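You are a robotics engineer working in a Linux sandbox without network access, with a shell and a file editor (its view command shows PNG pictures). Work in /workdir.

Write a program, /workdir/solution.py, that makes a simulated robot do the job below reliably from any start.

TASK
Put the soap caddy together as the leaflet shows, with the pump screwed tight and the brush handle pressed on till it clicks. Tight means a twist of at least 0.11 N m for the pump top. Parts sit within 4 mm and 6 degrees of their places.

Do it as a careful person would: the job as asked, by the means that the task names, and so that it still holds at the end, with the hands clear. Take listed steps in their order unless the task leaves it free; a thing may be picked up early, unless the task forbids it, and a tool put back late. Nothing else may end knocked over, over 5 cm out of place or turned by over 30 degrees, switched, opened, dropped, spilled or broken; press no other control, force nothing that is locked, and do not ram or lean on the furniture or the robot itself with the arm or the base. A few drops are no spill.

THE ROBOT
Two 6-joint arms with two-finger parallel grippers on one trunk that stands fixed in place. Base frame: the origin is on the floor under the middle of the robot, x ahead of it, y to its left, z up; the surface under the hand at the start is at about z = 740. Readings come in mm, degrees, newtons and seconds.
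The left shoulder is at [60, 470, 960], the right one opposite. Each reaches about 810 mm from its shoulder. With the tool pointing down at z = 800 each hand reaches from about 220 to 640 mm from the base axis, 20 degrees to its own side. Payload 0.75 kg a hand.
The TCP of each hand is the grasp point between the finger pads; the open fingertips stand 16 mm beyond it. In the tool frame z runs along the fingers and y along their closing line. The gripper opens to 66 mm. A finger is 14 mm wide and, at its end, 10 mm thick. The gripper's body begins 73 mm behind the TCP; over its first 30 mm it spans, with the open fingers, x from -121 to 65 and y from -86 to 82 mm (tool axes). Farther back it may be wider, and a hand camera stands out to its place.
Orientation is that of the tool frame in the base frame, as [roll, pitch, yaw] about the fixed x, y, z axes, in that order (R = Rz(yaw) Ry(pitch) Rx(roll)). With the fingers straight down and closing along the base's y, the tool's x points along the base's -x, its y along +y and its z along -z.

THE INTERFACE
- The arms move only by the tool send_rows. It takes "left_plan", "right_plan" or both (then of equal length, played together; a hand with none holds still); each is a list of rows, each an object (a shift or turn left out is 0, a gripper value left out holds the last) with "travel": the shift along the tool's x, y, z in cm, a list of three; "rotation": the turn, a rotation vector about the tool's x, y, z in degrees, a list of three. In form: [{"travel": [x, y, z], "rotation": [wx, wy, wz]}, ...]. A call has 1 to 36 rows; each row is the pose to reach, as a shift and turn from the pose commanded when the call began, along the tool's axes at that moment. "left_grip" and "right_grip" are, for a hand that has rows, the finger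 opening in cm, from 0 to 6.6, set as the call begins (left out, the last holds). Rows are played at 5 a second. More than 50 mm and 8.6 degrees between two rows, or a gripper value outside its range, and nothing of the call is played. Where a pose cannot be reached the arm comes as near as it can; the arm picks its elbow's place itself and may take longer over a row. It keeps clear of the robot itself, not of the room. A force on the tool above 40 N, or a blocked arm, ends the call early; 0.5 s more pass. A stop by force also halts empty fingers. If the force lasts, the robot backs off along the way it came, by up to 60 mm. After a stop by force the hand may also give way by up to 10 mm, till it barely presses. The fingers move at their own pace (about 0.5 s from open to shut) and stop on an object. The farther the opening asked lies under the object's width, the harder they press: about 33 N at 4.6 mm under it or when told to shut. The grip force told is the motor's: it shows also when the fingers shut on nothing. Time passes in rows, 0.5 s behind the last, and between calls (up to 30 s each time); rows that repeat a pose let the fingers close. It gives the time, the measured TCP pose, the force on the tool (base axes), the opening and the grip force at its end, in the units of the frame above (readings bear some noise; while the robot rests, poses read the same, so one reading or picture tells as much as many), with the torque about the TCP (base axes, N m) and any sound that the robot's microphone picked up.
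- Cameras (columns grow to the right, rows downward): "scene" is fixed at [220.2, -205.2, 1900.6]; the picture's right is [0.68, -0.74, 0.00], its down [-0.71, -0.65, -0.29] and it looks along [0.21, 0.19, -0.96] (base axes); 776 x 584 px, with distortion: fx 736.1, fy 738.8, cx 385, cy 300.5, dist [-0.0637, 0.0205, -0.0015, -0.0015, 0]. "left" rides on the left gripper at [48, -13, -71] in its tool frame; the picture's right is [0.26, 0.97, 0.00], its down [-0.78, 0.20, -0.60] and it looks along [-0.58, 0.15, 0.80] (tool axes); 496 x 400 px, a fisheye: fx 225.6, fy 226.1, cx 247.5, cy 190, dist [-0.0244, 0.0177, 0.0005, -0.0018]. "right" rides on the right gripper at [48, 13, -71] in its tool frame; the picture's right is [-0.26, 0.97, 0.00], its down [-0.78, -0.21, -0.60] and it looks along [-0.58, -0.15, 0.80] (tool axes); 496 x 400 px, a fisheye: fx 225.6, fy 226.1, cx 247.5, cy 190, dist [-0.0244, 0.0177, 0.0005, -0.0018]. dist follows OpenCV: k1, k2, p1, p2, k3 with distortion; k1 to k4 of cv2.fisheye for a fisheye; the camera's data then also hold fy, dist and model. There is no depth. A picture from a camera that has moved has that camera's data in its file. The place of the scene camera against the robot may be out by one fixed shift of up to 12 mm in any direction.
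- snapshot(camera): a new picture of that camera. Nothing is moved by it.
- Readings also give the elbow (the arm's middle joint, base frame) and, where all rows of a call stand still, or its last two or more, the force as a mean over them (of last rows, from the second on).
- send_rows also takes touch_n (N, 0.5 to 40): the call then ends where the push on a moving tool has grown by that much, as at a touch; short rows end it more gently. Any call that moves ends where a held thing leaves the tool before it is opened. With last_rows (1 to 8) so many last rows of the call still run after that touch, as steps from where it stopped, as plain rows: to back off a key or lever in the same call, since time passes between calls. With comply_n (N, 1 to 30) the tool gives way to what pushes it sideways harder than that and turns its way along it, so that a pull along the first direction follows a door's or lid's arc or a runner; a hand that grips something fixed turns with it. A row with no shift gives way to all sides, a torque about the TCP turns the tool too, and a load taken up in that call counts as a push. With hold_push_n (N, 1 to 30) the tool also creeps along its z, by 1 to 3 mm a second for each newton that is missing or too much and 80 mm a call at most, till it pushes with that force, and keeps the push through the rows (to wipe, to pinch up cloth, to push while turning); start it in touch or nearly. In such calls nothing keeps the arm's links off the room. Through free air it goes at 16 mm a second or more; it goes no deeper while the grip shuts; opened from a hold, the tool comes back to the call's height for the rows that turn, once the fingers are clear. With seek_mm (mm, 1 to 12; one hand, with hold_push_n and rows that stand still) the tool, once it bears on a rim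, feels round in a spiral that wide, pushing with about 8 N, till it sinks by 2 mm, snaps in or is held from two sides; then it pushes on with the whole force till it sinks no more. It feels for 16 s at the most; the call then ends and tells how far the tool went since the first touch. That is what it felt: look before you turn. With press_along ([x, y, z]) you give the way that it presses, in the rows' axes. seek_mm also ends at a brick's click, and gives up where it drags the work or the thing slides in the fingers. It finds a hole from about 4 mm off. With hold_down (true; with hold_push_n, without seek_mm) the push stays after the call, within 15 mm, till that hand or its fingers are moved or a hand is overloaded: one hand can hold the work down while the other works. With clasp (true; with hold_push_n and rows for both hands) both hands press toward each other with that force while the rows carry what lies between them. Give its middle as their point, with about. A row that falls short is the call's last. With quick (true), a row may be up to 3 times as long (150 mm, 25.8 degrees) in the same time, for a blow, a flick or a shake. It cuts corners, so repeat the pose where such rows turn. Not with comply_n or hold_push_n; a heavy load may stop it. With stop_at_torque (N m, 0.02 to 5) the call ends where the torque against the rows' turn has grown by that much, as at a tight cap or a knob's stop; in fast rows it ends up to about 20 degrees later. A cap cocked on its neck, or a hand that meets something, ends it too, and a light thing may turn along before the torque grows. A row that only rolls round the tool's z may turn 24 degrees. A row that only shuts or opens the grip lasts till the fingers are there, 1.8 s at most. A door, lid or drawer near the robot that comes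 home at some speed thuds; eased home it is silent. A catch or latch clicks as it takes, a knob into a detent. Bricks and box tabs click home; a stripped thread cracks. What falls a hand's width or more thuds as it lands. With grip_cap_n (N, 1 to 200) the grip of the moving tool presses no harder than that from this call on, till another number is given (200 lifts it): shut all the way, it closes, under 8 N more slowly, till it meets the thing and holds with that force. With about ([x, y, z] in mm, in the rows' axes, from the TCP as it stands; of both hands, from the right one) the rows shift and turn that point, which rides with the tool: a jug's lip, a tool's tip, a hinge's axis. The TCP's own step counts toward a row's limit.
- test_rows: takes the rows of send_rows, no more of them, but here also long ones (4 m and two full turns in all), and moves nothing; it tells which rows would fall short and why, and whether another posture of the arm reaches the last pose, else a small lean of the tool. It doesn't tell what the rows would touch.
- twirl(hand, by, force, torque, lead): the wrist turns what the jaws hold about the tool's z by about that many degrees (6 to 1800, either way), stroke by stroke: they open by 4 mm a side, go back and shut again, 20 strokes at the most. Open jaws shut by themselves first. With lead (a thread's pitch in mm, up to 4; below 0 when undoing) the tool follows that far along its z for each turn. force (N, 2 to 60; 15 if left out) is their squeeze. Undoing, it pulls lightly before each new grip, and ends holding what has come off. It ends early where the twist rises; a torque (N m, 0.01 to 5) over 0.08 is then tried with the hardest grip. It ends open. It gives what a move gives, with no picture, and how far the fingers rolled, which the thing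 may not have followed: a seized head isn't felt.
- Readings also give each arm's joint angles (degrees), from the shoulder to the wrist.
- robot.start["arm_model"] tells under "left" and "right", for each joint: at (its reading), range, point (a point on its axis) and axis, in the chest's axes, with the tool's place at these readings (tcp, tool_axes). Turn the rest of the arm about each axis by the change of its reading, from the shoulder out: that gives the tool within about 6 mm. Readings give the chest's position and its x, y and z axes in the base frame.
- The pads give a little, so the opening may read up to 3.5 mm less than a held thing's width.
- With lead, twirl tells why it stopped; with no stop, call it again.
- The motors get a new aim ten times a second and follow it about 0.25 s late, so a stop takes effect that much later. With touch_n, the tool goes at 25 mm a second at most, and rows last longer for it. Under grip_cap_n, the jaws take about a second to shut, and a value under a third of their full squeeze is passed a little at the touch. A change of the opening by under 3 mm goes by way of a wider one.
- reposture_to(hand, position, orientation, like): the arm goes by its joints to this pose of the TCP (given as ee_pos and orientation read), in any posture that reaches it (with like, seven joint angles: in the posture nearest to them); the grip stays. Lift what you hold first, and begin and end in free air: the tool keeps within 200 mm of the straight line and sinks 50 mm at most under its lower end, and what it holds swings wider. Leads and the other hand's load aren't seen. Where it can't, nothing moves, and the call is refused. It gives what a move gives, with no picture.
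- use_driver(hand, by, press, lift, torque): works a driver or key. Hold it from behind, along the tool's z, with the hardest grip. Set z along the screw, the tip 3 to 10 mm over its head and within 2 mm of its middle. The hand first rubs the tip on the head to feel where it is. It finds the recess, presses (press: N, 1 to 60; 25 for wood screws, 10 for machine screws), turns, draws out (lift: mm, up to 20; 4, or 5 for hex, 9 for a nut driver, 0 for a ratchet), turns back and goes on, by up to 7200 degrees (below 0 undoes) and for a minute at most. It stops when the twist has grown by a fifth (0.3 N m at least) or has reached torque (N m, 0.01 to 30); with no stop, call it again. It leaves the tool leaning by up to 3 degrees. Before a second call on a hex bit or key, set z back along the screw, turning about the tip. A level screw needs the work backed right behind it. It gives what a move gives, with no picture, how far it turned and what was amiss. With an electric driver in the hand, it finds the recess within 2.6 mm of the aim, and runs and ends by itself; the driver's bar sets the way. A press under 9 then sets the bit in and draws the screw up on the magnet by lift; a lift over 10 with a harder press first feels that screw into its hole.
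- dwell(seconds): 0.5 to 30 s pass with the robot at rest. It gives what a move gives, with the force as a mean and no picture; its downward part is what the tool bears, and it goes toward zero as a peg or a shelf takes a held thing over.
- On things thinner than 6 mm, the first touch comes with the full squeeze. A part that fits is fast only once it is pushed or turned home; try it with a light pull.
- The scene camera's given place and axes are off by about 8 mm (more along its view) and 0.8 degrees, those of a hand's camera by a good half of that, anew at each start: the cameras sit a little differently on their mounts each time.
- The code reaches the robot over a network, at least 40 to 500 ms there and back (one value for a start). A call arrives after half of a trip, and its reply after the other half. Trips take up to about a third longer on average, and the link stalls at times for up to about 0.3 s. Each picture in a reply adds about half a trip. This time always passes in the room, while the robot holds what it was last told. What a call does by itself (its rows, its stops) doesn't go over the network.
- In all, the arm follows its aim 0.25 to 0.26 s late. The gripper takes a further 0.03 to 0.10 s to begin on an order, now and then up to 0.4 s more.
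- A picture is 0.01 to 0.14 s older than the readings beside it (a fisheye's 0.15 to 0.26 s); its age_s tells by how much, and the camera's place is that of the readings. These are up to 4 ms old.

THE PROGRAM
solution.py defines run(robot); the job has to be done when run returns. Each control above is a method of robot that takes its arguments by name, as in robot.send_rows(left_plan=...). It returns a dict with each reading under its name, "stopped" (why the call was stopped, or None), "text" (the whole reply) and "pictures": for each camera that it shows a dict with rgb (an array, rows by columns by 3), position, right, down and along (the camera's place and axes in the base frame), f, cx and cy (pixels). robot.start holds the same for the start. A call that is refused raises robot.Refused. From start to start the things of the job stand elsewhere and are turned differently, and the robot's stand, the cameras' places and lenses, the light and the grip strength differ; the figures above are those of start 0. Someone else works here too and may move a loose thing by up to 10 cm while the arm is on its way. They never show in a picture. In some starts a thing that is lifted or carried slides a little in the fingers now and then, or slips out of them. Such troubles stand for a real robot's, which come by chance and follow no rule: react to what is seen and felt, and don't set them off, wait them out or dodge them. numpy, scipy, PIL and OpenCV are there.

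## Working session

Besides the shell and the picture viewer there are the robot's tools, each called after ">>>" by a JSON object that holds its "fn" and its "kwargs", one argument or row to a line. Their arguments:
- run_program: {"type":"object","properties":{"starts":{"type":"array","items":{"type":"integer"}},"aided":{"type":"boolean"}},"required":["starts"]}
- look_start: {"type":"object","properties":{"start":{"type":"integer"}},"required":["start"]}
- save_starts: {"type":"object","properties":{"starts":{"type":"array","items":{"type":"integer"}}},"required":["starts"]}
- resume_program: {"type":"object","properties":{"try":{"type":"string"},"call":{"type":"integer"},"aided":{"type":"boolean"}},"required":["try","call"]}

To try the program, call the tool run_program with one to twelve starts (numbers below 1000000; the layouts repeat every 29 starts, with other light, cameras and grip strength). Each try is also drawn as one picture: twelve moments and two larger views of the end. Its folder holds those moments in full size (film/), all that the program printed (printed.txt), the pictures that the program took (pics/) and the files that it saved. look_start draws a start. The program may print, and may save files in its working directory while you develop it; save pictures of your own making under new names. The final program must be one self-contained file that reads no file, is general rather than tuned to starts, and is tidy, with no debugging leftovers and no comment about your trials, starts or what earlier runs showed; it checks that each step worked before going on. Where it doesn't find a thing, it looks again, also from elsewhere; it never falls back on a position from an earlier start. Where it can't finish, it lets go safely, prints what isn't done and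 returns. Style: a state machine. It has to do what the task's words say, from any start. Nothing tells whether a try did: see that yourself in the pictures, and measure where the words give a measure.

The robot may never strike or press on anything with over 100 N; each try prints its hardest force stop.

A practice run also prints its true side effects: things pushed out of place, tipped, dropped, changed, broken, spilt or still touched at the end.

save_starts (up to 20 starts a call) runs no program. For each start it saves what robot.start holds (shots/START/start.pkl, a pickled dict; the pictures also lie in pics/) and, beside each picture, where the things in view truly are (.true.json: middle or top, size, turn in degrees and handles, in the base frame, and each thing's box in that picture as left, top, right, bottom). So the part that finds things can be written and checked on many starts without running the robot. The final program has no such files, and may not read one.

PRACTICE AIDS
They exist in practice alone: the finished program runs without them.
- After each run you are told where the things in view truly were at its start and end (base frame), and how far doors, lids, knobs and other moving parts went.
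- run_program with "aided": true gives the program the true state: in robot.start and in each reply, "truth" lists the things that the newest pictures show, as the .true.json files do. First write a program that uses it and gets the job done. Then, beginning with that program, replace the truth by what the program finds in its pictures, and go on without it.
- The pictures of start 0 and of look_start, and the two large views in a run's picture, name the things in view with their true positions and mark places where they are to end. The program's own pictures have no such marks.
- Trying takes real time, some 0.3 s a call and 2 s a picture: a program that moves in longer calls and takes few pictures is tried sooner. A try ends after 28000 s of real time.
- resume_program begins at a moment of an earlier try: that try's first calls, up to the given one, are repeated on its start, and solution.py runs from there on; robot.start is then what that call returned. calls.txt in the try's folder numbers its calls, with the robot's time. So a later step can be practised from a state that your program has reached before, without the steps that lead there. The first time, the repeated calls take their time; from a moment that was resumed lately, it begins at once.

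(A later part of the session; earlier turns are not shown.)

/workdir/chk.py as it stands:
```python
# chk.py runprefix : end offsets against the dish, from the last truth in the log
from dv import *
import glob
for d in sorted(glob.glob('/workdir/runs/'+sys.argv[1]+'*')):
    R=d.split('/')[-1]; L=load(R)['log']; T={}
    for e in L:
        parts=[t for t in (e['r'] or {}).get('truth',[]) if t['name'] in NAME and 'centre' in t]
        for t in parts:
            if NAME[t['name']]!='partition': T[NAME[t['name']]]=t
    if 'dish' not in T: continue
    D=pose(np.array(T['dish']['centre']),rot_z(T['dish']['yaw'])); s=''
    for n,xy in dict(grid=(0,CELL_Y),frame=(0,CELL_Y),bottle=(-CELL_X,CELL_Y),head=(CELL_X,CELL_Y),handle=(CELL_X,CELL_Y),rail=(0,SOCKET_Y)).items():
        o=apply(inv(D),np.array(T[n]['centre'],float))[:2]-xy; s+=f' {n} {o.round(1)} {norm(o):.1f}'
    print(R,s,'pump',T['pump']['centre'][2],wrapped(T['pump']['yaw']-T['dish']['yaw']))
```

>>> {"fn": "run_program", "kwargs": {
  "starts": [194,189,201,202,203,204,205,206,207,208],
  "aided": true
}}

```text
start 194: the program ran to its end; ended at 1090 s after 463 calls; force stops 0; side effects: none; picture: runs/044_start194/film.png
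truly, at the start (base frame, mm): drip dish middle [422.0, 29.0, 758.0], turned -90.0 degrees; bamboo grid middle [607.0, 46.0, 744.0], turned -105.0 degrees; caddy frame middle [621.0, 346.0, 770.0], turned -110.0 degrees; bamboo partition middle [660.0, -105.0, 785.0], turned -90.0 degrees; bamboo partition middle [660.0, -150.0, 785.0], turned -90.0 degrees; soap bottle middle [384.0, -151.0, 795.0], turned 140.0 degrees; brush head middle [501.0, -248.0, 761.0], turned 49.0 degrees; cloth rail middle [451.0, 271.0, 747.0], turned -101.0 degrees; pump top middle [582.0, -260.0, 756.0], turned -82.0 degrees; brush handle middle [518.0, -120.0, 767.0], turned -8.0 degrees; teal mailer right front ear middle [324.0, -716.0, 741.0], turned to -0.0 degrees (shut 90.0, open 0.0); teal mailer right outer wall middle [413.0, -725.0, 741.0], turned to -0.0 degrees (shut 90.0, open 0.0); teal mailer right wall top middle [413.0, -760.0, 741.0], turned to 0.0 degrees (shut 90.0, open 0.0); teal mailer right inner wall middle [413.0, -794.0, 741.0], turned to 0.0 degrees (shut 90.0, open 0.0); teal mailer front wall middle [323.0, -600.0, 741.0], turned to 0.0 degrees (shut 90.0, open 0.0); seal kit middle [330.0, -920.0, 749.0], turned -86.0 degrees
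truly, at the end (base frame, mm): drip dish middle [422.0, 29.0, 758.0], turned -90.0 degrees; bamboo grid middle [408.0, 30.0, 754.0], turned -90.0 degrees; caddy frame middle [408.0, 30.0, 788.0], turned 90.0 degrees; bamboo partition middle [408.0, -11.0, 795.0], turned -90.0 degrees; bamboo partition middle [407.0, 71.0, 795.0], turned -90.0 degrees; soap bottle middle [409.0, 101.0, 813.0], turned -104.0 degrees; brush head middle [408.0, -42.0, 779.0], turned 109.0 degrees; cloth rail middle [459.0, 30.0, 822.0], turned -90.0 degrees; pump top middle [398.0, 101.0, 847.0], turned -88.0 degrees; brush handle middle [408.0, -42.0, 818.0], turned 22.0 degrees; teal mailer left front ear middle [324.0, -484.0, 741.0], turned to -0.0 degrees (shut 90.0, open 0.0); check valve middle [400.0, 465.0, 754.0], turned -90.0 degrees; check valve middle [400.0, 417.0, 754.0], turned -90.0 degrees; compression nut middle [410.0, 535.0, 751.0], turned -90.0 degrees; teal mailer left outer wall middle [413.0, -475.0, 741.0], turned to -0.0 degrees (shut 90.0, open 0.0); teal mailer left wall top middle [413.0, -440.0, 741.0], turned to 0.0 degrees (shut 90.0, open 0.0)
truly, parts that move: teal mailer right front ear turns from 90 (shut) to 0 (open) degrees: -0 at the start, -0 to -0 on the way, -0 at the end; teal mailer right outer wall turns from 90 (shut) to 0 (open) degrees: -0 at the start, -0 to -0 on the way, -0 at the end; teal mailer right wall top turns from 90 (shut) to 0 (open) degrees: 0 at the start, 0 to 0 on the way, 0 at the end; teal mailer right inner wall turns from 90 (shut) to 0 (open) degrees: 0 at the start, 0 to 0 on the way, 0 at the end; teal mailer front wall turns from 90 (shut) to 0 (open) degrees: 0 at the start, 0 to 0 on the way, 0 at the end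; teal mailer left front ear turns from 90 (shut) to 0 (open) degrees: -0 at the start, -0 to -0 on the way, -0 at the end; teal mailer left outer wall turns from 90 (shut) to 0 (open) degrees: -0 at the start, -0 to -0 on the way, -0 at the end; teal mailer left wall top turns from 90 (shut) to 0 (open) degrees: 0 at the start, 0 to 0 on the way, 0 at the end
The soap caddy is together.
calls 463 real 2303 {'send_rows': 1320, 'snapshot': 264} 23:55:53 MB 344 cpu 360

start 189: the program ran to its end; ended at 1605 s after 581 calls; force stops 0; side effects: none; picture: runs/044_start189/film.png
truly, at the start (base frame, mm): drip dish middle [319.0, -4.0, 758.0], turned -83.0 degrees; bamboo grid middle [441.0, 7.0, 744.0], turned -92.0 degrees; caddy frame middle [528.0, 283.0, 770.0], turned -102.0 degrees; bamboo partition middle [550.0, -203.0, 785.0], turned -91.0 degrees; bamboo partition middle [549.0, -248.0, 785.0], turned -91.0 degrees; soap bottle middle [342.0, -205.0, 795.0], turned 127.0 degrees; brush head middle [433.0, -252.0, 761.0], turned -18.0 degrees; cloth rail middle [364.0, 229.0, 747.0], turned -104.0 degrees; pump top middle [627.0, -329.0, 757.0], turned 92.0 degrees; brush handle middle [550.0, -94.0, 767.0], turned -62.0 degrees; parts stand middle [549.0, -253.0, 781.0], turned -91.0 degrees; check valve middle [300.0, 367.0, 754.0], turned -90.0 degrees; teal mailer left inner wall middle [313.0, -456.0, 741.0], turned to 0.0 degrees (shut 90.0, open 0.0); hose nozzle middle [405.0, 390.0, 762.0], turned -90.0 degrees; teal mailer left wall top middle [313.0, -490.0, 741.0], turned to 0.0 degrees (shut 90.0, open 0.0); check valve middle [300.0, 415.0, 754.0], turned -90.0 degrees
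truly, at the end (base frame, mm): drip dish middle [319.0, -4.0, 758.0], turned -83.0 degrees; bamboo grid middle [305.0, -6.0, 754.0], turned 97.0 degrees; caddy frame middle [306.0, -5.0, 788.0], turned -83.0 degrees; bamboo partition middle [311.0, -46.0, 795.0], turned 97.0 degrees; bamboo partition middle [300.0, 35.0, 795.0], turned -83.0 degrees; soap bottle middle [298.0, 64.0, 813.0], turned 9.0 degrees; brush head middle [314.0, -75.0, 779.0], turned 46.0 degrees; cloth rail middle [356.0, 0.0, 822.0], turned 97.0 degrees; pump top middle [288.0, 62.0, 847.0], turned -83.0 degrees; brush handle middle [314.0, -75.0, 818.0], turned -24.0 degrees; teal mailer left wall top middle [313.0, -490.0, 741.0], turned to 0.0 degrees (shut 90.0, open 0.0); teal mailer left inner wall middle [313.0, -456.0, 741.0], turned to 0.0 degrees (shut 90.0, open 0.0); teal mailer left outer wall middle [313.0, -525.0, 741.0], turned to -0.0 degrees (shut 90.0, open 0.0); teal mailer left front ear middle [224.0, -534.0, 741.0], turned to -0.0 degrees (shut 90.0, open 0.0); teal mailer left back ear middle [402.0, -534.0, 741.0], turned to 0.0 degrees (shut 90.0, open 0.0); check valve middle [300.0, 367.0, 754.0], turned -90.0 degrees
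truly, parts that move: teal mailer left inner wall turns from 90 (shut) to 0 (open) degrees: 0 at the start, 0 to 0 on the way, 0 at the end; teal mailer left wall top turns from 90 (shut) to 0 (open) degrees: 0 at the start, 0 to 0 on the way, 0 at the end; teal mailer left outer wall turns from 90 (shut) to 0 (open) degrees: -0 at the start, -0 to -0 on the way, -0 at the end; teal mailer left front ear turns from 90 (shut) to 0 (open) degrees: -0 at the start, -0 to -0 on the way, -0 at the end; teal mailer left back ear turns from 90 (shut) to 0 (open) degrees: 0 at the start, 0 to 0 on the way, 0 at the end; teal mailer left lid wing turns from 90 (shut) to 0 (open) degrees: 0 at the start, 0 to 0 on the way, 0 at the end; teal mailer front wall turns from 90 (shut) to 0 (open) degrees: 0 at the start, 0 to 0 on the way, 0 at the end
In insert: the frame catches
In insert: the partition 1 catches
In carry: the left arm stopped: stopped in row 11 (left hand): the held thing left the tool; the commanded pose is now the measured one
In inspect: the left arm has no clear way
In inspect: the left arm has no clear way
In inspect: the left arm has no clear way
In inspect: the left arm has no clear way
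In inspect: the left arm has no clear way
In inspect: the left arm has no clear way
In inspect: the left arm has no clear way
In inspect: the left arm has no clear way
In inspect: the left arm has no clear way
In inspect: the left arm has no clear way
In inspect: the left arm has no clear way
In inspect: the left arm has no clear way
In inspect: the left arm has no clear way
In inspect: the left arm has no clear way
In inspect: the left arm has no clear way
In inspect: the left arm has no clear way
In inspect: the left arm has no clear way
In inspect: the left arm has no clear way
In inspect: the left arm has no clear way
In inspect: the left arm has no clear way
In inspect: the left arm has no clear way
In inspect: the left arm has no clear way
In inspect: the left arm has no clear way
In inspect: the left arm has no clear way
In inspect: the left arm has no clear way
In inspect: the left arm has no clear way
In inspect: the left arm has no clear way
In finish: the left arm has no clear way
The soap caddy is together.
calls 581 real 3081 {'send_rows': 1665, 'snapshot': 336, 'dwell': 117} 00:10:15 MB 353 cpu 577

start 201: the program ran to its end; ended at 1110 s after 464 calls; force stops 0; side effects: none; picture: runs/044_start201/film.png
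truly, at the start (base frame, mm): drip dish middle [373.0, 4.0, 758.0], turned -92.0 degrees; bamboo grid middle [483.0, -2.0, 744.0], turned -89.0 degrees; caddy frame middle [619.0, 169.0, 770.0], turned -104.0 degrees; bamboo partition middle [624.0, -203.0, 785.0], turned -98.0 degrees; bamboo partition middle [618.0, -248.0, 785.0], turned -98.0 degrees; soap bottle middle [433.0, -188.0, 795.0], turned 169.0 degrees; brush head middle [309.0, -248.0, 761.0], turned 168.0 degrees; cloth rail middle [381.0, 243.0, 747.0], turned -84.0 degrees; pump top middle [361.0, -317.0, 756.0], turned -101.0 degrees; brush handle middle [454.0, -269.0, 767.0], turned 46.0 degrees; teal mailer left inner wall middle [363.0, -456.0, 741.0], turned to 0.0 degrees (shut 90.0, open 0.0); teal mailer left wall top middle [363.0, -490.0, 741.0], turned to 0.0 degrees (shut 90.0, open 0.0); teal mailer left back ear middle [452.0, -534.0, 741.0], turned to 0.0 degrees (shut 90.0, open 0.0); teal mailer left outer wall middle [363.0, -525.0, 741.0], turned to -0.0 degrees (shut 90.0, open 0.0); parts stand middle [618.0, -252.0, 781.0], turned -98.0 degrees; teal mailer left lid wing middle [543.0, -545.0, 741.0], turned to 0.0 degrees (shut 90.0, open 0.0)
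truly, at the end (base frame, mm): drip dish middle [374.0, 3.0, 758.0], turned -92.0 degrees; bamboo grid middle [360.0, 4.0, 754.0], turned -93.0 degrees; caddy frame middle [360.0, 4.0, 788.0], turned -92.0 degrees; bamboo partition middle [357.0, -37.0, 795.0], turned 88.0 degrees; bamboo partition middle [361.0, 45.0, 795.0], turned -92.0 degrees; soap bottle middle [364.0, 75.0, 813.0], turned 46.0 degrees; brush head middle [359.0, -66.0, 779.0], turned -147.0 degrees; cloth rail middle [411.0, 2.0, 822.0], turned -92.0 degrees; pump top middle [353.0, 75.0, 847.0], turned -91.0 degrees; brush handle middle [359.0, -66.0, 818.0], turned 90.0 degrees; compression nut middle [360.0, 485.0, 751.0], turned -90.0 degrees; check valve middle [350.0, 415.0, 754.0], turned -90.0 degrees; teal mailer left inner wall middle [363.0, -456.0, 741.0], turned to 0.0 degrees (shut 90.0, open 0.0); teal mailer left front ear middle [274.0, -534.0, 741.0], turned to -0.0 degrees (shut 90.0, open 0.0); teal mailer left wall top middle [363.0, -490.0, 741.0], turned to 0.0 degrees (shut 90.0, open 0.0); check valve middle [350.0, 367.0, 754.0], turned -90.0 degrees
truly, parts that move: teal mailer left inner wall turns from 90 (shut) to 0 (open) degrees: 0 at the start, 0 to 0 on the way, 0 at the end; teal mailer left wall top turns from 90 (shut) to 0 (open) degrees: 0 at the start, 0 to 0 on the way, 0 at the end; teal mailer left back ear turns from 90 (shut) to 0 (open) degrees: 0 at the start, 0 to 0 on the way, 0 at the end; teal mailer left outer wall turns from 90 (shut) to 0 (open) degrees: -0 at the start, -0 to -0 on the way, -0 at the end; teal mailer left lid wing turns from 90 (shut) to 0 (open) degrees: 0 at the start, 0 to 0 on the way, 0 at the end; teal mailer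 left front ear turns from 90 (shut) to 0 (open) degrees: -0 at the start, -0 to -0 on the way, -0 at the end; teal mailer front wall turns from 90 (shut) to 0 (open) degrees: 0 at the start, 0 to 0 on the way, 0 at the end
In insert: the frame catches
The soap caddy is together.
calls 464 real 2348 {'send_rows': 1335, 'snapshot': 251, 'dwell': 3} 23:56:39 MB 345 cpu 381

start 202: the program ran to its end; ended at 1226 s after 485 calls; force stops 0; side effects: none; picture: runs/044_start202/film.png
truly, at the start (base frame, mm): drip dish middle [362.0, 51.0, 758.0], turned -99.0 degrees; bamboo grid middle [550.0, 27.0, 744.0], turned 2.0 degrees; caddy frame middle [575.0, 304.0, 770.0], turned 129.0 degrees; bamboo partition middle [639.0, -130.0, 785.0], turned -91.0 degrees; bamboo partition middle [639.0, -175.0, 785.0], turned -91.0 degrees; soap bottle middle [379.0, -173.0, 795.0], turned -161.0 degrees; brush head middle [467.0, -222.0, 761.0], turned 122.0 degrees; cloth rail middle [389.0, 283.0, 747.0], turned -86.0 degrees; pump top middle [706.0, -270.0, 749.0], turned -150.0 degrees; brush handle middle [483.0, -130.0, 767.0], turned 162.0 degrees; teal mailer left inner wall middle [363.0, -406.0, 741.0], turned to 0.0 degrees (shut 90.0, open 0.0); teal mailer left wall top middle [363.0, -440.0, 741.0], turned to 0.0 degrees (shut 90.0, open 0.0); check valve middle [350.0, 417.0, 754.0], turned -90.0 degrees; teal mailer left outer wall middle [363.0, -475.0, 741.0], turned to -0.0 degrees (shut 90.0, open 0.0); parts stand middle [639.0, -180.0, 781.0], turned -91.0 degrees; teal mailer left front ear middle [274.0, -484.0, 741.0], turned to -0.0 degrees (shut 90.0, open 0.0)
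truly, at the end (base frame, mm): drip dish middle [362.0, 51.0, 758.0], turned -99.0 degrees; bamboo grid middle [348.0, 54.0, 754.0], turned -99.0 degrees; caddy frame middle [348.0, 54.0, 788.0], turned 81.0 degrees; bamboo partition middle [341.0, 14.0, 795.0], turned -99.0 degrees; bamboo partition middle [354.0, 95.0, 795.0], turned -99.0 degrees; soap bottle middle [360.0, 123.0, 813.0], turned 141.0 degrees; brush head middle [338.0, -15.0, 779.0], turned 180.0 degrees; cloth rail middle [399.0, 46.0, 822.0], turned -99.0 degrees; pump top middle [349.0, 125.0, 847.0], turned -98.0 degrees; brush handle middle [338.0, -15.0, 818.0], turned -177.0 degrees; check valve middle [350.0, 465.0, 754.0], turned -90.0 degrees; check valve middle [350.0, 417.0, 754.0], turned -90.0 degrees; teal mailer left front ear middle [274.0, -484.0, 741.0], turned to -0.0 degrees (shut 90.0, open 0.0); compression nut middle [360.0, 535.0, 751.0], turned -90.0 degrees; teal mailer left outer wall middle [363.0, -475.0, 741.0], turned to -0.0 degrees (shut 90.0, open 0.0); teal mailer left wall top middle [363.0, -440.0, 741.0], turned to 0.0 degrees (shut 90.0, open 0.0)
truly, parts that move: teal mailer left inner wall turns from 90 (shut) to 0 (open) degrees: 0 at the start, 0 to 0 on the way, 0 at the end; teal mailer left wall top turns from 90 (shut) to 0 (open) degrees: 0 at the start, 0 to 0 on the way, 0 at the end; teal mailer left outer wall turns from 90 (shut) to 0 (open) degrees: -0 at the start, -0 to -0 on the way, -0 at the end; teal mailer left front ear turns from 90 (shut) to 0 (open) degrees: -0 at the start, -0 to -0 on the way, -0 at the end; teal mailer front wall turns from 90 (shut) to 0 (open) degrees: 0 at the start, 0 to 0 on the way, 0 at the end; teal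 mailer left lid wing turns from 90 (shut) to 0 (open) degrees: 0 at the start, 0 to 0 on the way, 0 at the end; teal mailer left back ear turns from 90 (shut) to 0 (open) degrees: 0 at the start, 0 to 0 on the way, 0 at the end
The soap caddy is together.
calls 485 real 2477 {'send_rows': 1416, 'snapshot': 257} 00:00:17 MB 349 cpu 417

start 203: the program ran to its end; ended at 1075 s after 461 calls; force stops 0; side effects: none; picture: runs/044_start203/film.png
truly, at the start (base frame, mm): drip dish middle [365.0, 6.0, 758.0], turned -100.0 degrees; bamboo grid middle [488.0, 7.0, 744.0], turned -88.0 degrees; caddy frame middle [549.0, 246.0, 770.0], turned -95.0 degrees; bamboo partition middle [611.0, -156.0, 785.0], turned -106.0 degrees; bamboo partition middle [599.0, -200.0, 785.0], turned -106.0 degrees; soap bottle middle [339.0, -223.0, 795.0], turned 162.0 degrees; brush head middle [456.0, -175.0, 761.0], turned -98.0 degrees; cloth rail middle [406.0, 262.0, 747.0], turned -100.0 degrees; pump top middle [624.0, 100.0, 759.0], turned -119.0 degrees; brush handle middle [609.0, -85.0, 767.0], turned 125.0 degrees; teal mailer left inner wall middle [363.0, -406.0, 741.0], turned to 0.0 degrees (shut 90.0, open 0.0); parts stand middle [598.0, -204.0, 781.0], turned -106.0 degrees; teal mailer left wall top middle [363.0, -440.0, 741.0], turned to 0.0 degrees (shut 90.0, open 0.0)
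truly, at the end (base frame, mm): drip dish middle [365.0, 6.0, 758.0], turned -100.0 degrees; bamboo grid middle [352.0, 9.0, 754.0], turned -101.0 degrees; caddy frame middle [352.0, 9.0, 788.0], turned -100.0 degrees; bamboo partition middle [345.0, -31.0, 795.0], turned 80.0 degrees; bamboo partition middle [359.0, 50.0, 795.0], turned -100.0 degrees; soap bottle middle [363.0, 79.0, 813.0], turned -103.0 degrees; brush head middle [340.0, -62.0, 779.0], turned -48.0 degrees; cloth rail middle [404.0, -1.0, 822.0], turned -100.0 degrees; pump top middle [353.0, 81.0, 849.0], turned -100.0 degrees; brush handle middle [340.0, -62.0, 818.0], turned 174.0 degrees; check valve middle [350.0, 465.0, 754.0], turned -90.0 degrees; check valve middle [350.0, 417.0, 754.0], turned -90.0 degrees; compression nut middle [360.0, 535.0, 751.0], turned -90.0 degrees; teal mailer left front ear middle [274.0, -484.0, 741.0], turned to -0.0 degrees (shut 90.0, open 0.0); teal mailer left outer wall middle [363.0, -475.0, 741.0], turned to -0.0 degrees (shut 90.0, open 0.0); teal mailer left wall top middle [363.0, -440.0, 741.0], turned to 0.0 degrees (shut 90.0, open 0.0)
truly, parts that move: teal mailer left inner wall turns from 90 (shut) to 0 (open) degrees: 0 at the start, 0 to 0 on the way, 0 at the end; teal mailer left wall top turns from 90 (shut) to 0 (open) degrees: 0 at the start, 0 to 0 on the way, 0 at the end; teal mailer left front ear turns from 90 (shut) to 0 (open) degrees: -0 at the start, -0 to -0 on the way, -0 at the end; teal mailer left outer wall turns from 90 (shut) to 0 (open) degrees: -0 at the start, -0 to -0 on the way, -0 at the end; teal mailer front wall turns from 90 (shut) to 0 (open) degrees: 0 at the start, 0 to 0 on the way, 0 at the end;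 teal mailer left back ear turns from 90 (shut) to 0 (open) degrees: 0 at the start, 0 to 0 on the way, 0 at the end
The soap caddy is together.
calls 461 real 2246 {'send_rows': 1259, 'snapshot': 249} 23:55:40 MB 347 cpu 359

start 204: the program ran to its end; ended at 1187 s after 486 calls; force stops 0; side effects: none; picture: runs/044_start204/film.png
truly, at the start (base frame, mm): drip dish middle [321.0, 90.0, 758.0], turned -85.0 degrees; bamboo grid middle [456.0, -7.0, 744.0], turned -95.0 degrees; caddy frame middle [529.0, 343.0, 770.0], turned -76.0 degrees; bamboo partition middle [562.0, -26.0, 785.0], turned -93.0 degrees; bamboo partition middle [559.0, -71.0, 785.0], turned -93.0 degrees; soap bottle middle [285.0, -160.0, 795.0], turned 145.0 degrees; brush head middle [608.0, -194.0, 761.0], turned -63.0 degrees; cloth rail middle [357.0, 317.0, 747.0], turned -97.0 degrees; pump top middle [435.0, 24.0, 764.0], turned 151.0 degrees; brush handle middle [443.0, -214.0, 767.0], turned -131.0 degrees; teal mailer right outer wall middle [313.0, -675.0, 741.0], turned to -0.0 degrees (shut 90.0, open 0.0); teal mailer right wall top middle [313.0, -710.0, 741.0], turned to 0.0 degrees (shut 90.0, open 0.0); teal mailer right back ear middle [402.0, -666.0, 741.0], turned to 0.0 degrees (shut 90.0, open 0.0); teal mailer right inner wall middle [313.0, -744.0, 741.0], turned to 0.0 degrees (shut 90.0, open 0.0); hose nozzle middle [405.0, 490.0, 762.0], turned -90.0 degrees; teal mailer right front ear middle [224.0, -666.0, 741.0], turned to -0.0 degrees (shut 90.0, open 0.0)
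truly, at the end (base frame, mm): drip dish middle [321.0, 90.0, 758.0], turned -85.0 degrees; bamboo grid middle [307.0, 88.0, 754.0], turned 95.0 degrees; caddy frame middle [306.0, 89.0, 788.0], turned -85.0 degrees; bamboo partition middle [310.0, 48.0, 795.0], turned -85.0 degrees; bamboo partition middle [303.0, 130.0, 795.0], turned -85.0 degrees; soap bottle middle [300.0, 159.0, 813.0], turned -178.0 degrees; brush head middle [312.0, 18.0, 779.0], turned 34.0 degrees; cloth rail middle [355.0, 93.0, 822.0], turned 95.0 degrees; pump top middle [290.0, 158.0, 847.0], turned -84.0 degrees; brush handle middle [312.0, 18.0, 818.0], turned -95.0 degrees; check valve middle [300.0, 467.0, 754.0], turned -90.0 degrees; check valve middle [300.0, 515.0, 754.0], turned -90.0 degrees; teal mailer right front ear middle [224.0, -666.0, 741.0], turned to -0.0 degrees (shut 90.0, open 0.0); teal mailer front wall middle [223.0, -550.0, 741.0], turned to 0.0 degrees (shut 90.0, open 0.0); teal mailer right outer wall middle [313.0, -675.0, 741.0], turned to -0.0 degrees (shut 90.0, open 0.0); hose nozzle middle [405.0, 490.0, 762.0], turned -90.0 degrees
truly, parts that move: teal mailer right outer wall turns from 90 (shut) to 0 (open) degrees: -0 at the start, -0 to -0 on the way, -0 at the end; teal mailer right wall top turns from 90 (shut) to 0 (open) degrees: 0 at the start, 0 to 0 on the way, 0 at the end; teal mailer right back ear turns from 90 (shut) to 0 (open) degrees: 0 at the start, 0 to 0 on the way, 0 at the end; teal mailer right inner wall turns from 90 (shut) to 0 (open) degrees: 0 at the start, 0 to 0 on the way, 0 at the end; teal mailer right front ear turns from 90 (shut) to 0 (open) degrees: -0 at the start, -0 to -0 on the way, -0 at the end; teal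 mailer front wall turns from 90 (shut) to 0 (open) degrees: 0 at the start, 0 to 0 on the way, 0 at the end; teal mailer left inner wall turns from 90 (shut) to 0 (open) degrees: 0 at the start, 0 to 0 on the way, 0 at the end; teal mailer left wall top turns from 90 (shut) to 0 (open) degrees: 0 at the start, 0 to 0 on the way, 0 at the end
In insert: the partition 1 has slid in the fingers
In insert: the right arm stopped: stopped in row 8 (right hand): the held thing left the tool; the commanded pose is now the measured one
The soap caddy is together.
calls 486 real 2417 {'send_rows': 1364, 'snapshot': 258, 'dwell': 7} 23:58:39 MB 348 cpu 372

start 205: the program ran to its end; ended at 1418 s after 581 calls; force stops 0; side effects: none; picture: runs/044_start205/film.png
truly, at the start (base frame, mm): drip dish middle [384.0, 84.0, 758.0], turned -95.0 degrees; bamboo grid middle [496.0, 70.0, 744.0], turned -93.0 degrees; caddy frame middle [579.0, 288.0, 770.0], turned -53.0 degrees; bamboo partition middle [630.0, -19.0, 785.0], turned -108.0 degrees; bamboo partition middle [616.0, -62.0, 785.0], turned -108.0 degrees; soap bottle middle [457.0, -100.0, 795.0], turned 71.0 degrees; brush head middle [379.0, -126.0, 761.0], turned -19.0 degrees; cloth rail middle [367.0, 355.0, 747.0], turned -93.0 degrees; pump top middle [665.0, -159.0, 756.0], turned -159.0 degrees; brush handle middle [605.0, 115.0, 767.0], turned -134.0 degrees; teal mailer left inner wall middle [363.0, -356.0, 741.0], turned to 0.0 degrees (shut 90.0, open 0.0); teal mailer left wall top middle [363.0, -390.0, 741.0], turned to 0.0 degrees (shut 90.0, open 0.0); check valve middle [350.0, 467.0, 754.0], turned -90.0 degrees; teal mailer left outer wall middle [363.0, -425.0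, 741.0], turned to -0.0 degrees (shut 90.0, open 0.0); hose nozzle middle [455.0, 490.0, 762.0], turned -90.0 degrees; teal mailer left front ear middle [274.0, -434.0, 741.0], turned to -0.0 degrees (shut 90.0, open 0.0)
truly, at the end (base frame, mm): drip dish middle [384.0, 84.0, 758.0], turned -95.0 degrees; bamboo grid middle [370.0, 86.0, 754.0], turned 84.0 degrees; caddy frame middle [371.0, 84.0, 788.0], turned -95.0 degrees; bamboo partition middle [367.0, 44.0, 795.0], turned -95.0 degrees; bamboo partition middle [375.0, 126.0, 795.0], turned -95.0 degrees; soap bottle middle [378.0, 156.0, 813.0], turned 160.0 degrees; brush head middle [365.0, 15.0, 779.0], turned 25.0 degrees; cloth rail middle [421.0, 80.0, 822.0], turned -95.0 degrees; pump top middle [367.0, 157.0, 847.0], turned -95.0 degrees; brush handle middle [365.0, 15.0, 818.0], turned 162.0 degrees; check valve middle [350.0, 467.0, 754.0], turned -90.0 degrees; teal mailer left front ear middle [274.0, -434.0, 741.0], turned to -0.0 degrees (shut 90.0, open 0.0); teal mailer left outer wall middle [363.0, -425.0, 741.0], turned to -0.0 degrees (shut 90.0, open 0.0); teal mailer front wall middle [273.0, -550.0, 741.0], turned to 0.0 degrees (shut 90.0, open 0.0); teal mailer left wall top middle [363.0, -390.0, 741.0], turned to 0.0 degrees (shut 90.0, open 0.0); teal mailer middle [363.0, -550.0, 741.0], turned -90.0 degrees
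truly, parts that move: teal mailer left inner wall turns from 90 (shut) to 0 (open) degrees: 0 at the start, 0 to 0 on the way, 0 at the end; teal mailer left wall top turns from 90 (shut) to 0 (open) degrees: 0 at the start, 0 to 0 on the way, 0 at the end; teal mailer left outer wall turns from 90 (shut) to 0 (open) degrees: -0 at the start, -0 to -0 on the way, -0 at the end; teal mailer left front ear turns from 90 (shut) to 0 (open) degrees: -0 at the start, -0 to -0 on the way, -0 at the end; teal mailer front wall turns from 90 (shut) to 0 (open) degrees: 0 at the start, 0 to 0 on the way, 0 at the end; teal mailer left lid wing turns from 90 (shut) to 0 (open) degrees: 0 at the start, 0 to 0 on the way, 0 at the end; teal mailer left back ear turns from 90 (shut) to 0 (open) degrees: 0 at the start, 0 to 0 on the way, 0 at the end
The frame has moved.
In insert: the partition 1 catches
In grip: the right arm is held up
The stand has moved.
The soap caddy is together.
calls 581 real 2799 {'send_rows': 1662, 'snapshot': 314, 'dwell': 6} 00:04:08 MB 354 cpu 442

start 206: the program ran to its end; ended at 1331 s after 509 calls; force stops 0; side effects: none; picture: runs/044_start206/film.png
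truly, at the start (base frame, mm): drip dish middle [407.0, 53.0, 758.0], turned -92.0 degrees; bamboo grid middle [547.0, 68.0, 744.0], turned -94.0 degrees; caddy frame middle [547.0, 291.0, 770.0], turned 97.0 degrees; bamboo partition middle [628.0, -82.0, 785.0], turned -95.0 degrees; bamboo partition middle [624.0, -127.0, 785.0], turned -95.0 degrees; soap bottle middle [477.0, -118.0, 795.0], turned -9.0 degrees; brush head middle [391.0, -158.0, 761.0], turned -164.0 degrees; cloth rail middle [374.0, 305.0, 747.0], turned -85.0 degrees; pump top middle [662.0, -218.0, 756.0], turned 45.0 degrees; brush handle middle [514.0, -218.0, 767.0], turned -120.0 degrees; teal mailer left inner wall middle [363.0, -356.0, 741.0], turned to 0.0 degrees (shut 90.0, open 0.0); teal mailer left wall top middle [363.0, -390.0, 741.0], turned to 0.0 degrees (shut 90.0, open 0.0); teal mailer left outer wall middle [363.0, -425.0, 741.0], turned to -0.0 degrees (shut 90.0, open 0.0); teal mailer left front ear middle [274.0, -434.0, 741.0], turned to -0.0 degrees (shut 90.0, open 0.0); teal mailer left back ear middle [452.0, -434.0, 741.0], turned to 0.0 degrees (shut 90.0, open 0.0); parts stand middle [624.0, -132.0, 781.0], turned -95.0 degrees
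truly, at the end (base frame, mm): drip dish middle [407.0, 52.0, 758.0], turned -92.0 degrees; bamboo grid middle [393.0, 52.0, 754.0], turned -93.0 degrees; caddy frame middle [394.0, 54.0, 788.0], turned 88.0 degrees; bamboo partition middle [392.0, 13.0, 795.0], turned -92.0 degrees; bamboo partition middle [396.0, 94.0, 795.0], turned -93.0 degrees; soap bottle middle [398.0, 126.0, 813.0], turned 148.0 degrees; brush head middle [392.0, -17.0, 779.0], turned -125.0 degrees; cloth rail middle [444.0, 51.0, 822.0], turned -92.0 degrees; pump top middle [388.0, 126.0, 847.0], turned -90.0 degrees; brush handle middle [392.0, -17.0, 818.0], turned -91.0 degrees; check valve middle [350.0, 467.0, 754.0], turned -90.0 degrees; check valve middle [350.0, 515.0, 754.0], turned -90.0 degrees; teal mailer left front ear middle [274.0, -434.0, 741.0], turned to -0.0 degrees (shut 90.0, open 0.0); teal mailer left outer wall middle [363.0, -425.0, 741.0], turned to -0.0 degrees (shut 90.0, open 0.0); teal mailer front wall middle [273.0, -550.0, 741.0], turned to 0.0 degrees (shut 90.0, open 0.0); teal mailer left wall top middle [363.0, -390.0, 741.0], turned to 0.0 degrees (shut 90.0, open 0.0)
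truly, parts that move: teal mailer left inner wall turns from 90 (shut) to 0 (open) degrees: 0 at the start, 0 to 0 on the way, 0 at the end; teal mailer left wall top turns from 90 (shut) to 0 (open) degrees: 0 at the start, 0 to 0 on the way, 0 at the end; teal mailer left outer wall turns from 90 (shut) to 0 (open) degrees: -0 at the start, -0 to -0 on the way, -0 at the end; teal mailer left front ear turns from 90 (shut) to 0 (open) degrees: -0 at the start, -0 to -0 on the way, -0 at the end; teal mailer left back ear turns from 90 (shut) to 0 (open) degrees: 0 at the start, 0 to 0 on the way, 0 at the end; teal mailer front wall turns from 90 (shut) to 0 (open) degrees: 0 at the start, 0 to 0 on the way, 0 at the end; teal mailer left lid wing turns from 90 (shut) to 0 (open) degrees: 0 at the start, 0 to 0 on the way, 0 at the end; teal mailer back wall turns from 90 (shut) to 0 (open) degrees: -0 at the start, -0 to -0 on the way, -0 at the end
In insert: the frame catches
In insert: the partition 1 catches
In insert: the rail catches
The soap caddy is together.
calls 509 real 2682 {'send_rows': 1555, 'snapshot': 327, 'dwell': 10} 00:02:11 MB 351 cpu 411

start 207: the program ran to its end; ended at 1438 s after 519 calls; force stops 0; side effects: none; picture: runs/044_start207/film.png
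truly, at the start (base frame, mm): drip dish middle [334.0, -98.0, 758.0], turned -79.0 degrees; bamboo grid middle [494.0, -96.0, 744.0], turned -82.0 degrees; caddy frame middle [481.0, 165.0, 770.0], turned 96.0 degrees; bamboo partition middle [551.0, -241.0, 785.0], turned -81.0 degrees; bamboo partition middle [558.0, -286.0, 785.0], turned -81.0 degrees; soap bottle middle [284.0, -366.0, 795.0], turned 101.0 degrees; brush head middle [411.0, -289.0, 761.0], turned 153.0 degrees; cloth rail middle [328.0, 126.0, 747.0], turned -93.0 degrees; pump top middle [524.0, 2.0, 764.0], turned -26.0 degrees; brush handle middle [444.0, -391.0, 767.0], turned -44.0 degrees; check valve middle [300.0, 267.0, 754.0], turned -90.0 degrees; parts stand middle [559.0, -291.0, 781.0], turned -81.0 degrees; hose nozzle middle [405.0, 290.0, 762.0], turned -90.0 degrees; check valve middle [300.0, 315.0, 754.0], turned -90.0 degrees; hose nozzle middle [405.0, 360.0, 762.0], turned -90.0 degrees; teal mailer left inner wall middle [313.0, -556.0, 741.0], turned to 0.0 degrees (shut 90.0, open 0.0)
truly, at the end (base frame, mm): drip dish middle [334.0, -98.0, 758.0], turned -79.0 degrees; bamboo grid middle [320.0, -100.0, 754.0], turned 102.0 degrees; caddy frame middle [320.0, -102.0, 788.0], turned 101.0 degrees; bamboo partition middle [328.0, -142.0, 795.0], turned -79.0 degrees; bamboo partition middle [312.0, -62.0, 795.0], turned -79.0 degrees; soap bottle middle [307.0, -33.0, 813.0], turned 138.0 degrees; brush head middle [333.0, -170.0, 779.0], turned -136.0 degrees; cloth rail middle [369.0, -91.0, 822.0], turned 102.0 degrees; pump top middle [297.0, -35.0, 847.0], turned -78.0 degrees; brush handle middle [333.0, -170.0, 818.0], turned 43.0 degrees; compression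 nut middle [310.0, 385.0, 751.0], turned -90.0 degrees; teal mailer left inner wall middle [313.0, -556.0, 741.0], turned to 0.0 degrees (shut 90.0, open 0.0); teal mailer left wall top middle [313.0, -590.0, 741.0], turned to 0.0 degrees (shut 90.0, open 0.0); hose nozzle middle [405.0, 360.0, 762.0], turned -90.0 degrees; trap bottom middle [310.0, 635.0, 768.0], turned -78.0 degrees; check valve middle [300.0, 315.0, 754.0], turned -90.0 degrees
truly, parts that move: teal mailer left inner wall turns from 90 (shut) to 0 (open) degrees: 0 at the start, 0 to 0 on the way, 0 at the end; teal mailer left wall top turns from 90 (shut) to 0 (open) degrees: 0 at the start, 0 to 0 on the way, 0 at the end; teal mailer left outer wall turns from 90 (shut) to 0 (open) degrees: -0 at the start, -0 to -0 on the way, -0 at the end; teal mailer left front ear turns from 90 (shut) to 0 (open) degrees: -0 at the start, -0 to -0 on the way, -0 at the end; teal mailer left back ear turns from 90 (shut) to 0 (open) degrees: 0 at the start, 0 to 0 on the way, 0 at the end; teal mailer left lid wing turns from 90 (shut) to 0 (open) degrees: 0 at the start, 0 to 0 on the way, 0 at the end
In carry: the right arm stopped: stopped in row 28 (right hand): the held thing left the tool; the commanded pose is now the measured one
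The bottle has moved.
The bottle has moved.
The soap caddy is together.
calls 519 real 2709 {'send_rows': 1568, 'snapshot': 342, 'dwell': 3} 00:03:31 MB 351 cpu 406

start 208: the program ran to its end; ended at 1411 s after 535 calls; force stops 0; side effects: none; picture: runs/044_start208/film.png
truly, at the start (base frame, mm): drip dish middle [387.0, 31.0, 758.0], turned -96.0 degrees; bamboo grid middle [561.0, 19.0, 744.0], turned -104.0 degrees; caddy frame middle [581.0, 266.0, 770.0], turned -127.0 degrees; bamboo partition middle [611.0, -153.0, 785.0], turned -85.0 degrees; bamboo partition middle [615.0, -198.0, 785.0], turned -85.0 degrees; soap bottle middle [358.0, -164.0, 795.0], turned 84.0 degrees; brush head middle [343.0, -257.0, 761.0], turned 91.0 degrees; cloth rail middle [399.0, 277.0, 747.0], turned -95.0 degrees; pump top middle [716.0, -287.0, 756.0], turned 170.0 degrees; brush handle middle [485.0, -219.0, 767.0], turned 34.0 degrees; teal mailer left inner wall middle [363.0, -406.0, 741.0], turned to 0.0 degrees (shut 90.0, open 0.0); teal mailer left back ear middle [452.0, -484.0, 741.0], turned to 0.0 degrees (shut 90.0, open 0.0); teal mailer left wall top middle [363.0, -440.0, 741.0], turned to 0.0 degrees (shut 90.0, open 0.0); parts stand middle [615.0, -203.0, 781.0], turned -85.0 degrees; teal mailer left lid wing middle [543.0, -494.0, 741.0], turned to 0.0 degrees (shut 90.0, open 0.0); teal mailer left outer wall middle [363.0, -475.0, 741.0], turned to -0.0 degrees (shut 90.0, open 0.0)
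truly, at the end (base frame, mm): drip dish middle [387.0, 31.0, 758.0], turned -96.0 degrees; bamboo grid middle [373.0, 33.0, 754.0], turned -96.0 degrees; caddy frame middle [372.0, 33.0, 788.0], turned 84.0 degrees; bamboo partition middle [368.0, -7.0, 795.0], turned -96.0 degrees; bamboo partition middle [376.0, 75.0, 795.0], turned -96.0 degrees; soap bottle middle [381.0, 103.0, 813.0], turned -137.0 degrees; brush head middle [365.0, -38.0, 779.0], turned 146.0 degrees; cloth rail middle [424.0, 27.0, 822.0], turned -96.0 degrees; pump top middle [370.0, 104.0, 847.0], turned -96.0 degrees; brush handle middle [365.0, -38.0, 818.0], turned 60.0 degrees; check valve middle [350.0, 465.0, 754.0], turned -90.0 degrees; check valve middle [350.0, 417.0, 754.0], turned -90.0 degrees; teal mailer left front ear middle [274.0, -484.0, 741.0], turned to -0.0 degrees (shut 90.0, open 0.0); compression nut middle [360.0, 535.0, 751.0], turned -90.0 degrees; teal mailer left outer wall middle [363.0, -475.0, 741.0], turned to -0.0 degrees (shut 90.0, open 0.0); teal mailer left wall top middle [363.0, -440.0, 741.0], turned to 0.0 degrees (shut 90.0, open 0.0)
truly, parts that move: teal mailer left inner wall turns from 90 (shut) to 0 (open) degrees: 0 at the start, 0 to 0 on the way, 0 at the end; teal mailer left back ear turns from 90 (shut) to 0 (open) degrees: 0 at the start, 0 to 0 on the way, 0 at the end; teal mailer left wall top turns from 90 (shut) to 0 (open) degrees: 0 at the start, 0 to 0 on the way, 0 at the end; teal mailer left lid wing turns from 90 (shut) to 0 (open) degrees: 0 at the start, 0 to 0 on the way, 0 at the end; teal mailer left outer wall turns from 90 (shut) to 0 (open) degrees: -0 at the start, -0 to -0 on the way, -0 at the end; teal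 mailer left front ear turns from 90 (shut) to 0 (open) degrees: -0 at the start, -0 to -0 on the way, -0 at the end; teal mailer front wall turns from 90 (shut) to 0 (open) degrees: 0 at the start, 0 to 0 on the way, 0 at the end; teal mailer back wall turns from 90 (shut) to 0 (open) degrees: -0 at the start, -0 to -0 on the way, -0 at the end
In insert: the frame catches
In insert: the frame catches
In insert: the frame catches
In insert: the pump has slid in the fingers
The soap caddy is together.
calls 535 real 2734 {'send_rows': 1541, 'snapshot': 358, 'dwell': 16} 00:03:54 MB 356 cpu 412
```

```bash
cd /workdir; export OMP_NUM_THREADS=1 OPENBLAS_NUM_THREADS=1; python chk.py 044 | cut -c1-220; sed -n '/ wind pump/,/approach head/p' runs/044_start203/trace.txt | grep -v '^    arrive' | cut -c1-170; for r in 039 040 041 042 043 044; do echo $r $(cat runs/${r}_*/trace.txt | grep -c "catches"); done
```

```text
044_start189  grid [ 0.3 -0.2] 0.4 frame [-0.6  0.9] 1.1 bottle [0.5 1.3] 1.5 head [-0.7  0.3] 0.8 handle [-0.7  0.3] 0.8 rail [0.5 0. ] 0.5 pump 847.0 0.0
044_start194  grid [-1.  -0.1] 1.0 frame [-1.  -0.1] 1.0 bottle [-1.4  0.9] 1.7 head [ 0.4 -0.1] 0.4 handle [ 0.4 -0.1] 0.4 rail [-1.  -0.2] 1.0 pump 847.0 2.0
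044_start201  grid [-0.5 -0.1] 0.5 frame [-0.5 -0.1] 0.5 bottle [-1.   1.4] 1.7 head [-1.1  1.3] 1.7 handle [-1.1  1.3] 1.7 rail [-0.3 -0.2] 0.3 pump 847.0 1.0
044_start202  grid [-0.8 -0.4] 0.9 frame [-0.8 -0.4] 0.9 bottle [-0.2  0.7] 0.7 head [-1.7  0.5] 1.7 handle [-1.7  0.5] 1.7 rail [-0.8  0.1] 0.9 pump 847.0 1.0
044_start203  grid [-0.7  0.6] 0.9 frame [-0.7  0.6] 0.9 bottle [-0.9 -0.7] 1.2 head [0.7 1.1] 1.3 handle [0.7 1.1] 1.3 rail [0.1 2.4] 2.4 pump 849.0 0.0
044_start204  grid [ 0.8 -0.2] 0.8 frame [-0.3 -1.1] 1.2 bottle [ 0. -1.] 1.0 head [ 0.3 -1.3] 1.4 handle [ 0.3 -1.3] 1.4 rail [-0.  -3.1] 3.1 pump 847.0 1.0
044_start205  grid [-0.8 -0.2] 0.8 frame [1.1 0.9] 1.5 bottle [-0.6  1.6] 1.8 head [-0.2  1. ] 1.0 handle [-0.2  1. ] 1.0 rail [0.8 0. ] 0.8 pump 847.0 0.0
044_start206  grid [ 0.5 -0.1] 0.5 frame [-1.5  0.8] 1.8 bottle [-3.   2.3] 3.8 head [-1.1  1.3] 1.7 handle [-1.1  1.3] 1.7 rail [-0.3 -0.2] 0.3 pump 847.0 2.0
044_start207  grid [-0.7 -0.2] 0.7 frame [ 1.3 -0.6] 1.4 bottle [ 1.6 -0.2] 1.7 head [-0.1 -0.8] 0.8 handle [-0.1 -0.8] 0.8 rail [-0.2 -1.5] 1.5 pump 847.0 1.0
044_start208  grid [-0.5 -0.2] 0.6 frame [-0.4 -1.2] 1.3 bottle [-0.4  0.4] 0.6 head [ 0.3 -0.8] 0.8 handle [ 0.3 -0.8] 0.8 rail [0.1 0. ] 0.1 pump 847.0 0.0
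255 wind pump t=570 real=1356
   look 258 left 1.3s pump 0.89/2 frame 0.93/2 dish 0.93/4 rail 0.99/1 stand 0.91/1 p1 0.91/1
   nozzle 0 0.89 0.89
258 stroke pump t=593 real=1377
   look 267 left 2.2s pump 0.65/5 dish 0.93/1 frame 0.75/1 stand 0.80/1 rail 1.00/2 head 0.64/0
   adopt pump [0.68] [0. 0. 0. 0. 0. 0.]
   adopt pump [0.68, 0.91, 0.83, 0.64, 0.63] [ 2.8  1.8 -1.8 -1.2  0.5 12.8]
   nozzle 0 0.89 0.89
  twists [0.04, 0.05, 0.05] [-0.1, -0.7, -3.4] [ -2.5   2.6  44.5  -1.3  -0.7 111.9]
267 stroke pump t=609 real=1415
   look 276 left 1.1s pump 0.89/5 dish 0.93/3 frame 0.85/2 stand 0.86/0 rail 1.00/1
   nozzle 0 0.88 0.88
  twists [0.06, 0.06, 0.07] [-0.1, -0.4, -2.5] [ -0.5   0.1  43.3  -0.4   0.1 -66.4]
276 stroke pump t=632 real=1454
   look 285 left 0.7s pump 0.90/5 dish 0.93/1 frame 0.85/2 stand 0.85/0
   nozzle 0 0.84 0.84
  twists [0.07, 0.07, 0.14] [0.6, 0.4, -2.3] [  0.6  -1.8  43.3   0.3   0.4 124.2]
285 stroke pump t=652 real=1487
   look 294 left 1.7s pump 0.91/4 frame 0.80/5 dish 0.93/3 stand 0.84/2 p2 0.92/3
   nozzle 0 0.88 0.88
  twists [0.03, 0.04, 0.05] [-0.2, -0.7, -3.0] [ -1.2   1.   41.3  -0.3   0.2 -47.1]
294 stroke pump t=671 real=1526
   look 304 left 0.9s pump 0.87/9 frame 0.85/3 dish 0.95/1 p2 0.95/1
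   nozzle 0 0.67 0.67
  twists [0.09, 0.04, 0.21] [0.3, -1.9, -2.1] [  1.2  -1.4  40.8   0.1   0.4 143.5]
304 stroke pump t=693 real=1568
   look 314 left 0.7s pump 0.88/6 frame 0.84/5 dish 0.97/2
   nozzle 0 0.9 0.9
  twists [0.22, 0.17, 0.19] [0.0, 0.1, -2.0] [ -1.7   0.8  40.8  -0.2  -0.  -24.5]
314 stroke pump t=715 real=1607
   look 323 left 1.0s pump 0.70/4 dish 0.96/2 frame 0.85/3 rail 0.98/0 p2 0.88/1
   adopt pump [0.68] [0. 0. 0. 0. 0. 0.]
   adopt pump [0.67, 0.86, 0.67, 0.69, 0.68] [-0.4  1.1 -0.5  0.5  0.  24. ]
   nozzle 174 0.74 0.38
  twists [0.17, 0.16, 0.19] [0.0, -0.6, -3.2] [ -1.9  -0.   39.7  -0.1   0.7 168.1]
323 face pump t=735 real=1645
  face 289.68358525488395 [ 0.6 -0.6 -0. ]
   look 331 left 2.6s pump 0.90/0 frame 0.92/4 dish 0.91/3 rail 0.99/4 grid 0.90/5 p2 0.97/1 p1 0.98/1 bottle 0.80/1
   nozzle 0 0.99 0.99
  face -0.36819002376580556 [ 0.7 -0.4 -0. ]
331 choose pump t=760 real=1682
332 approach head t=760 real=1694 right cost 2.2 z [ 0.  0. -1.] at [ 0.  0. 48.] w 9.2 to frame False
039 3
040 11
041 5
042 6
043 9
044 10
```

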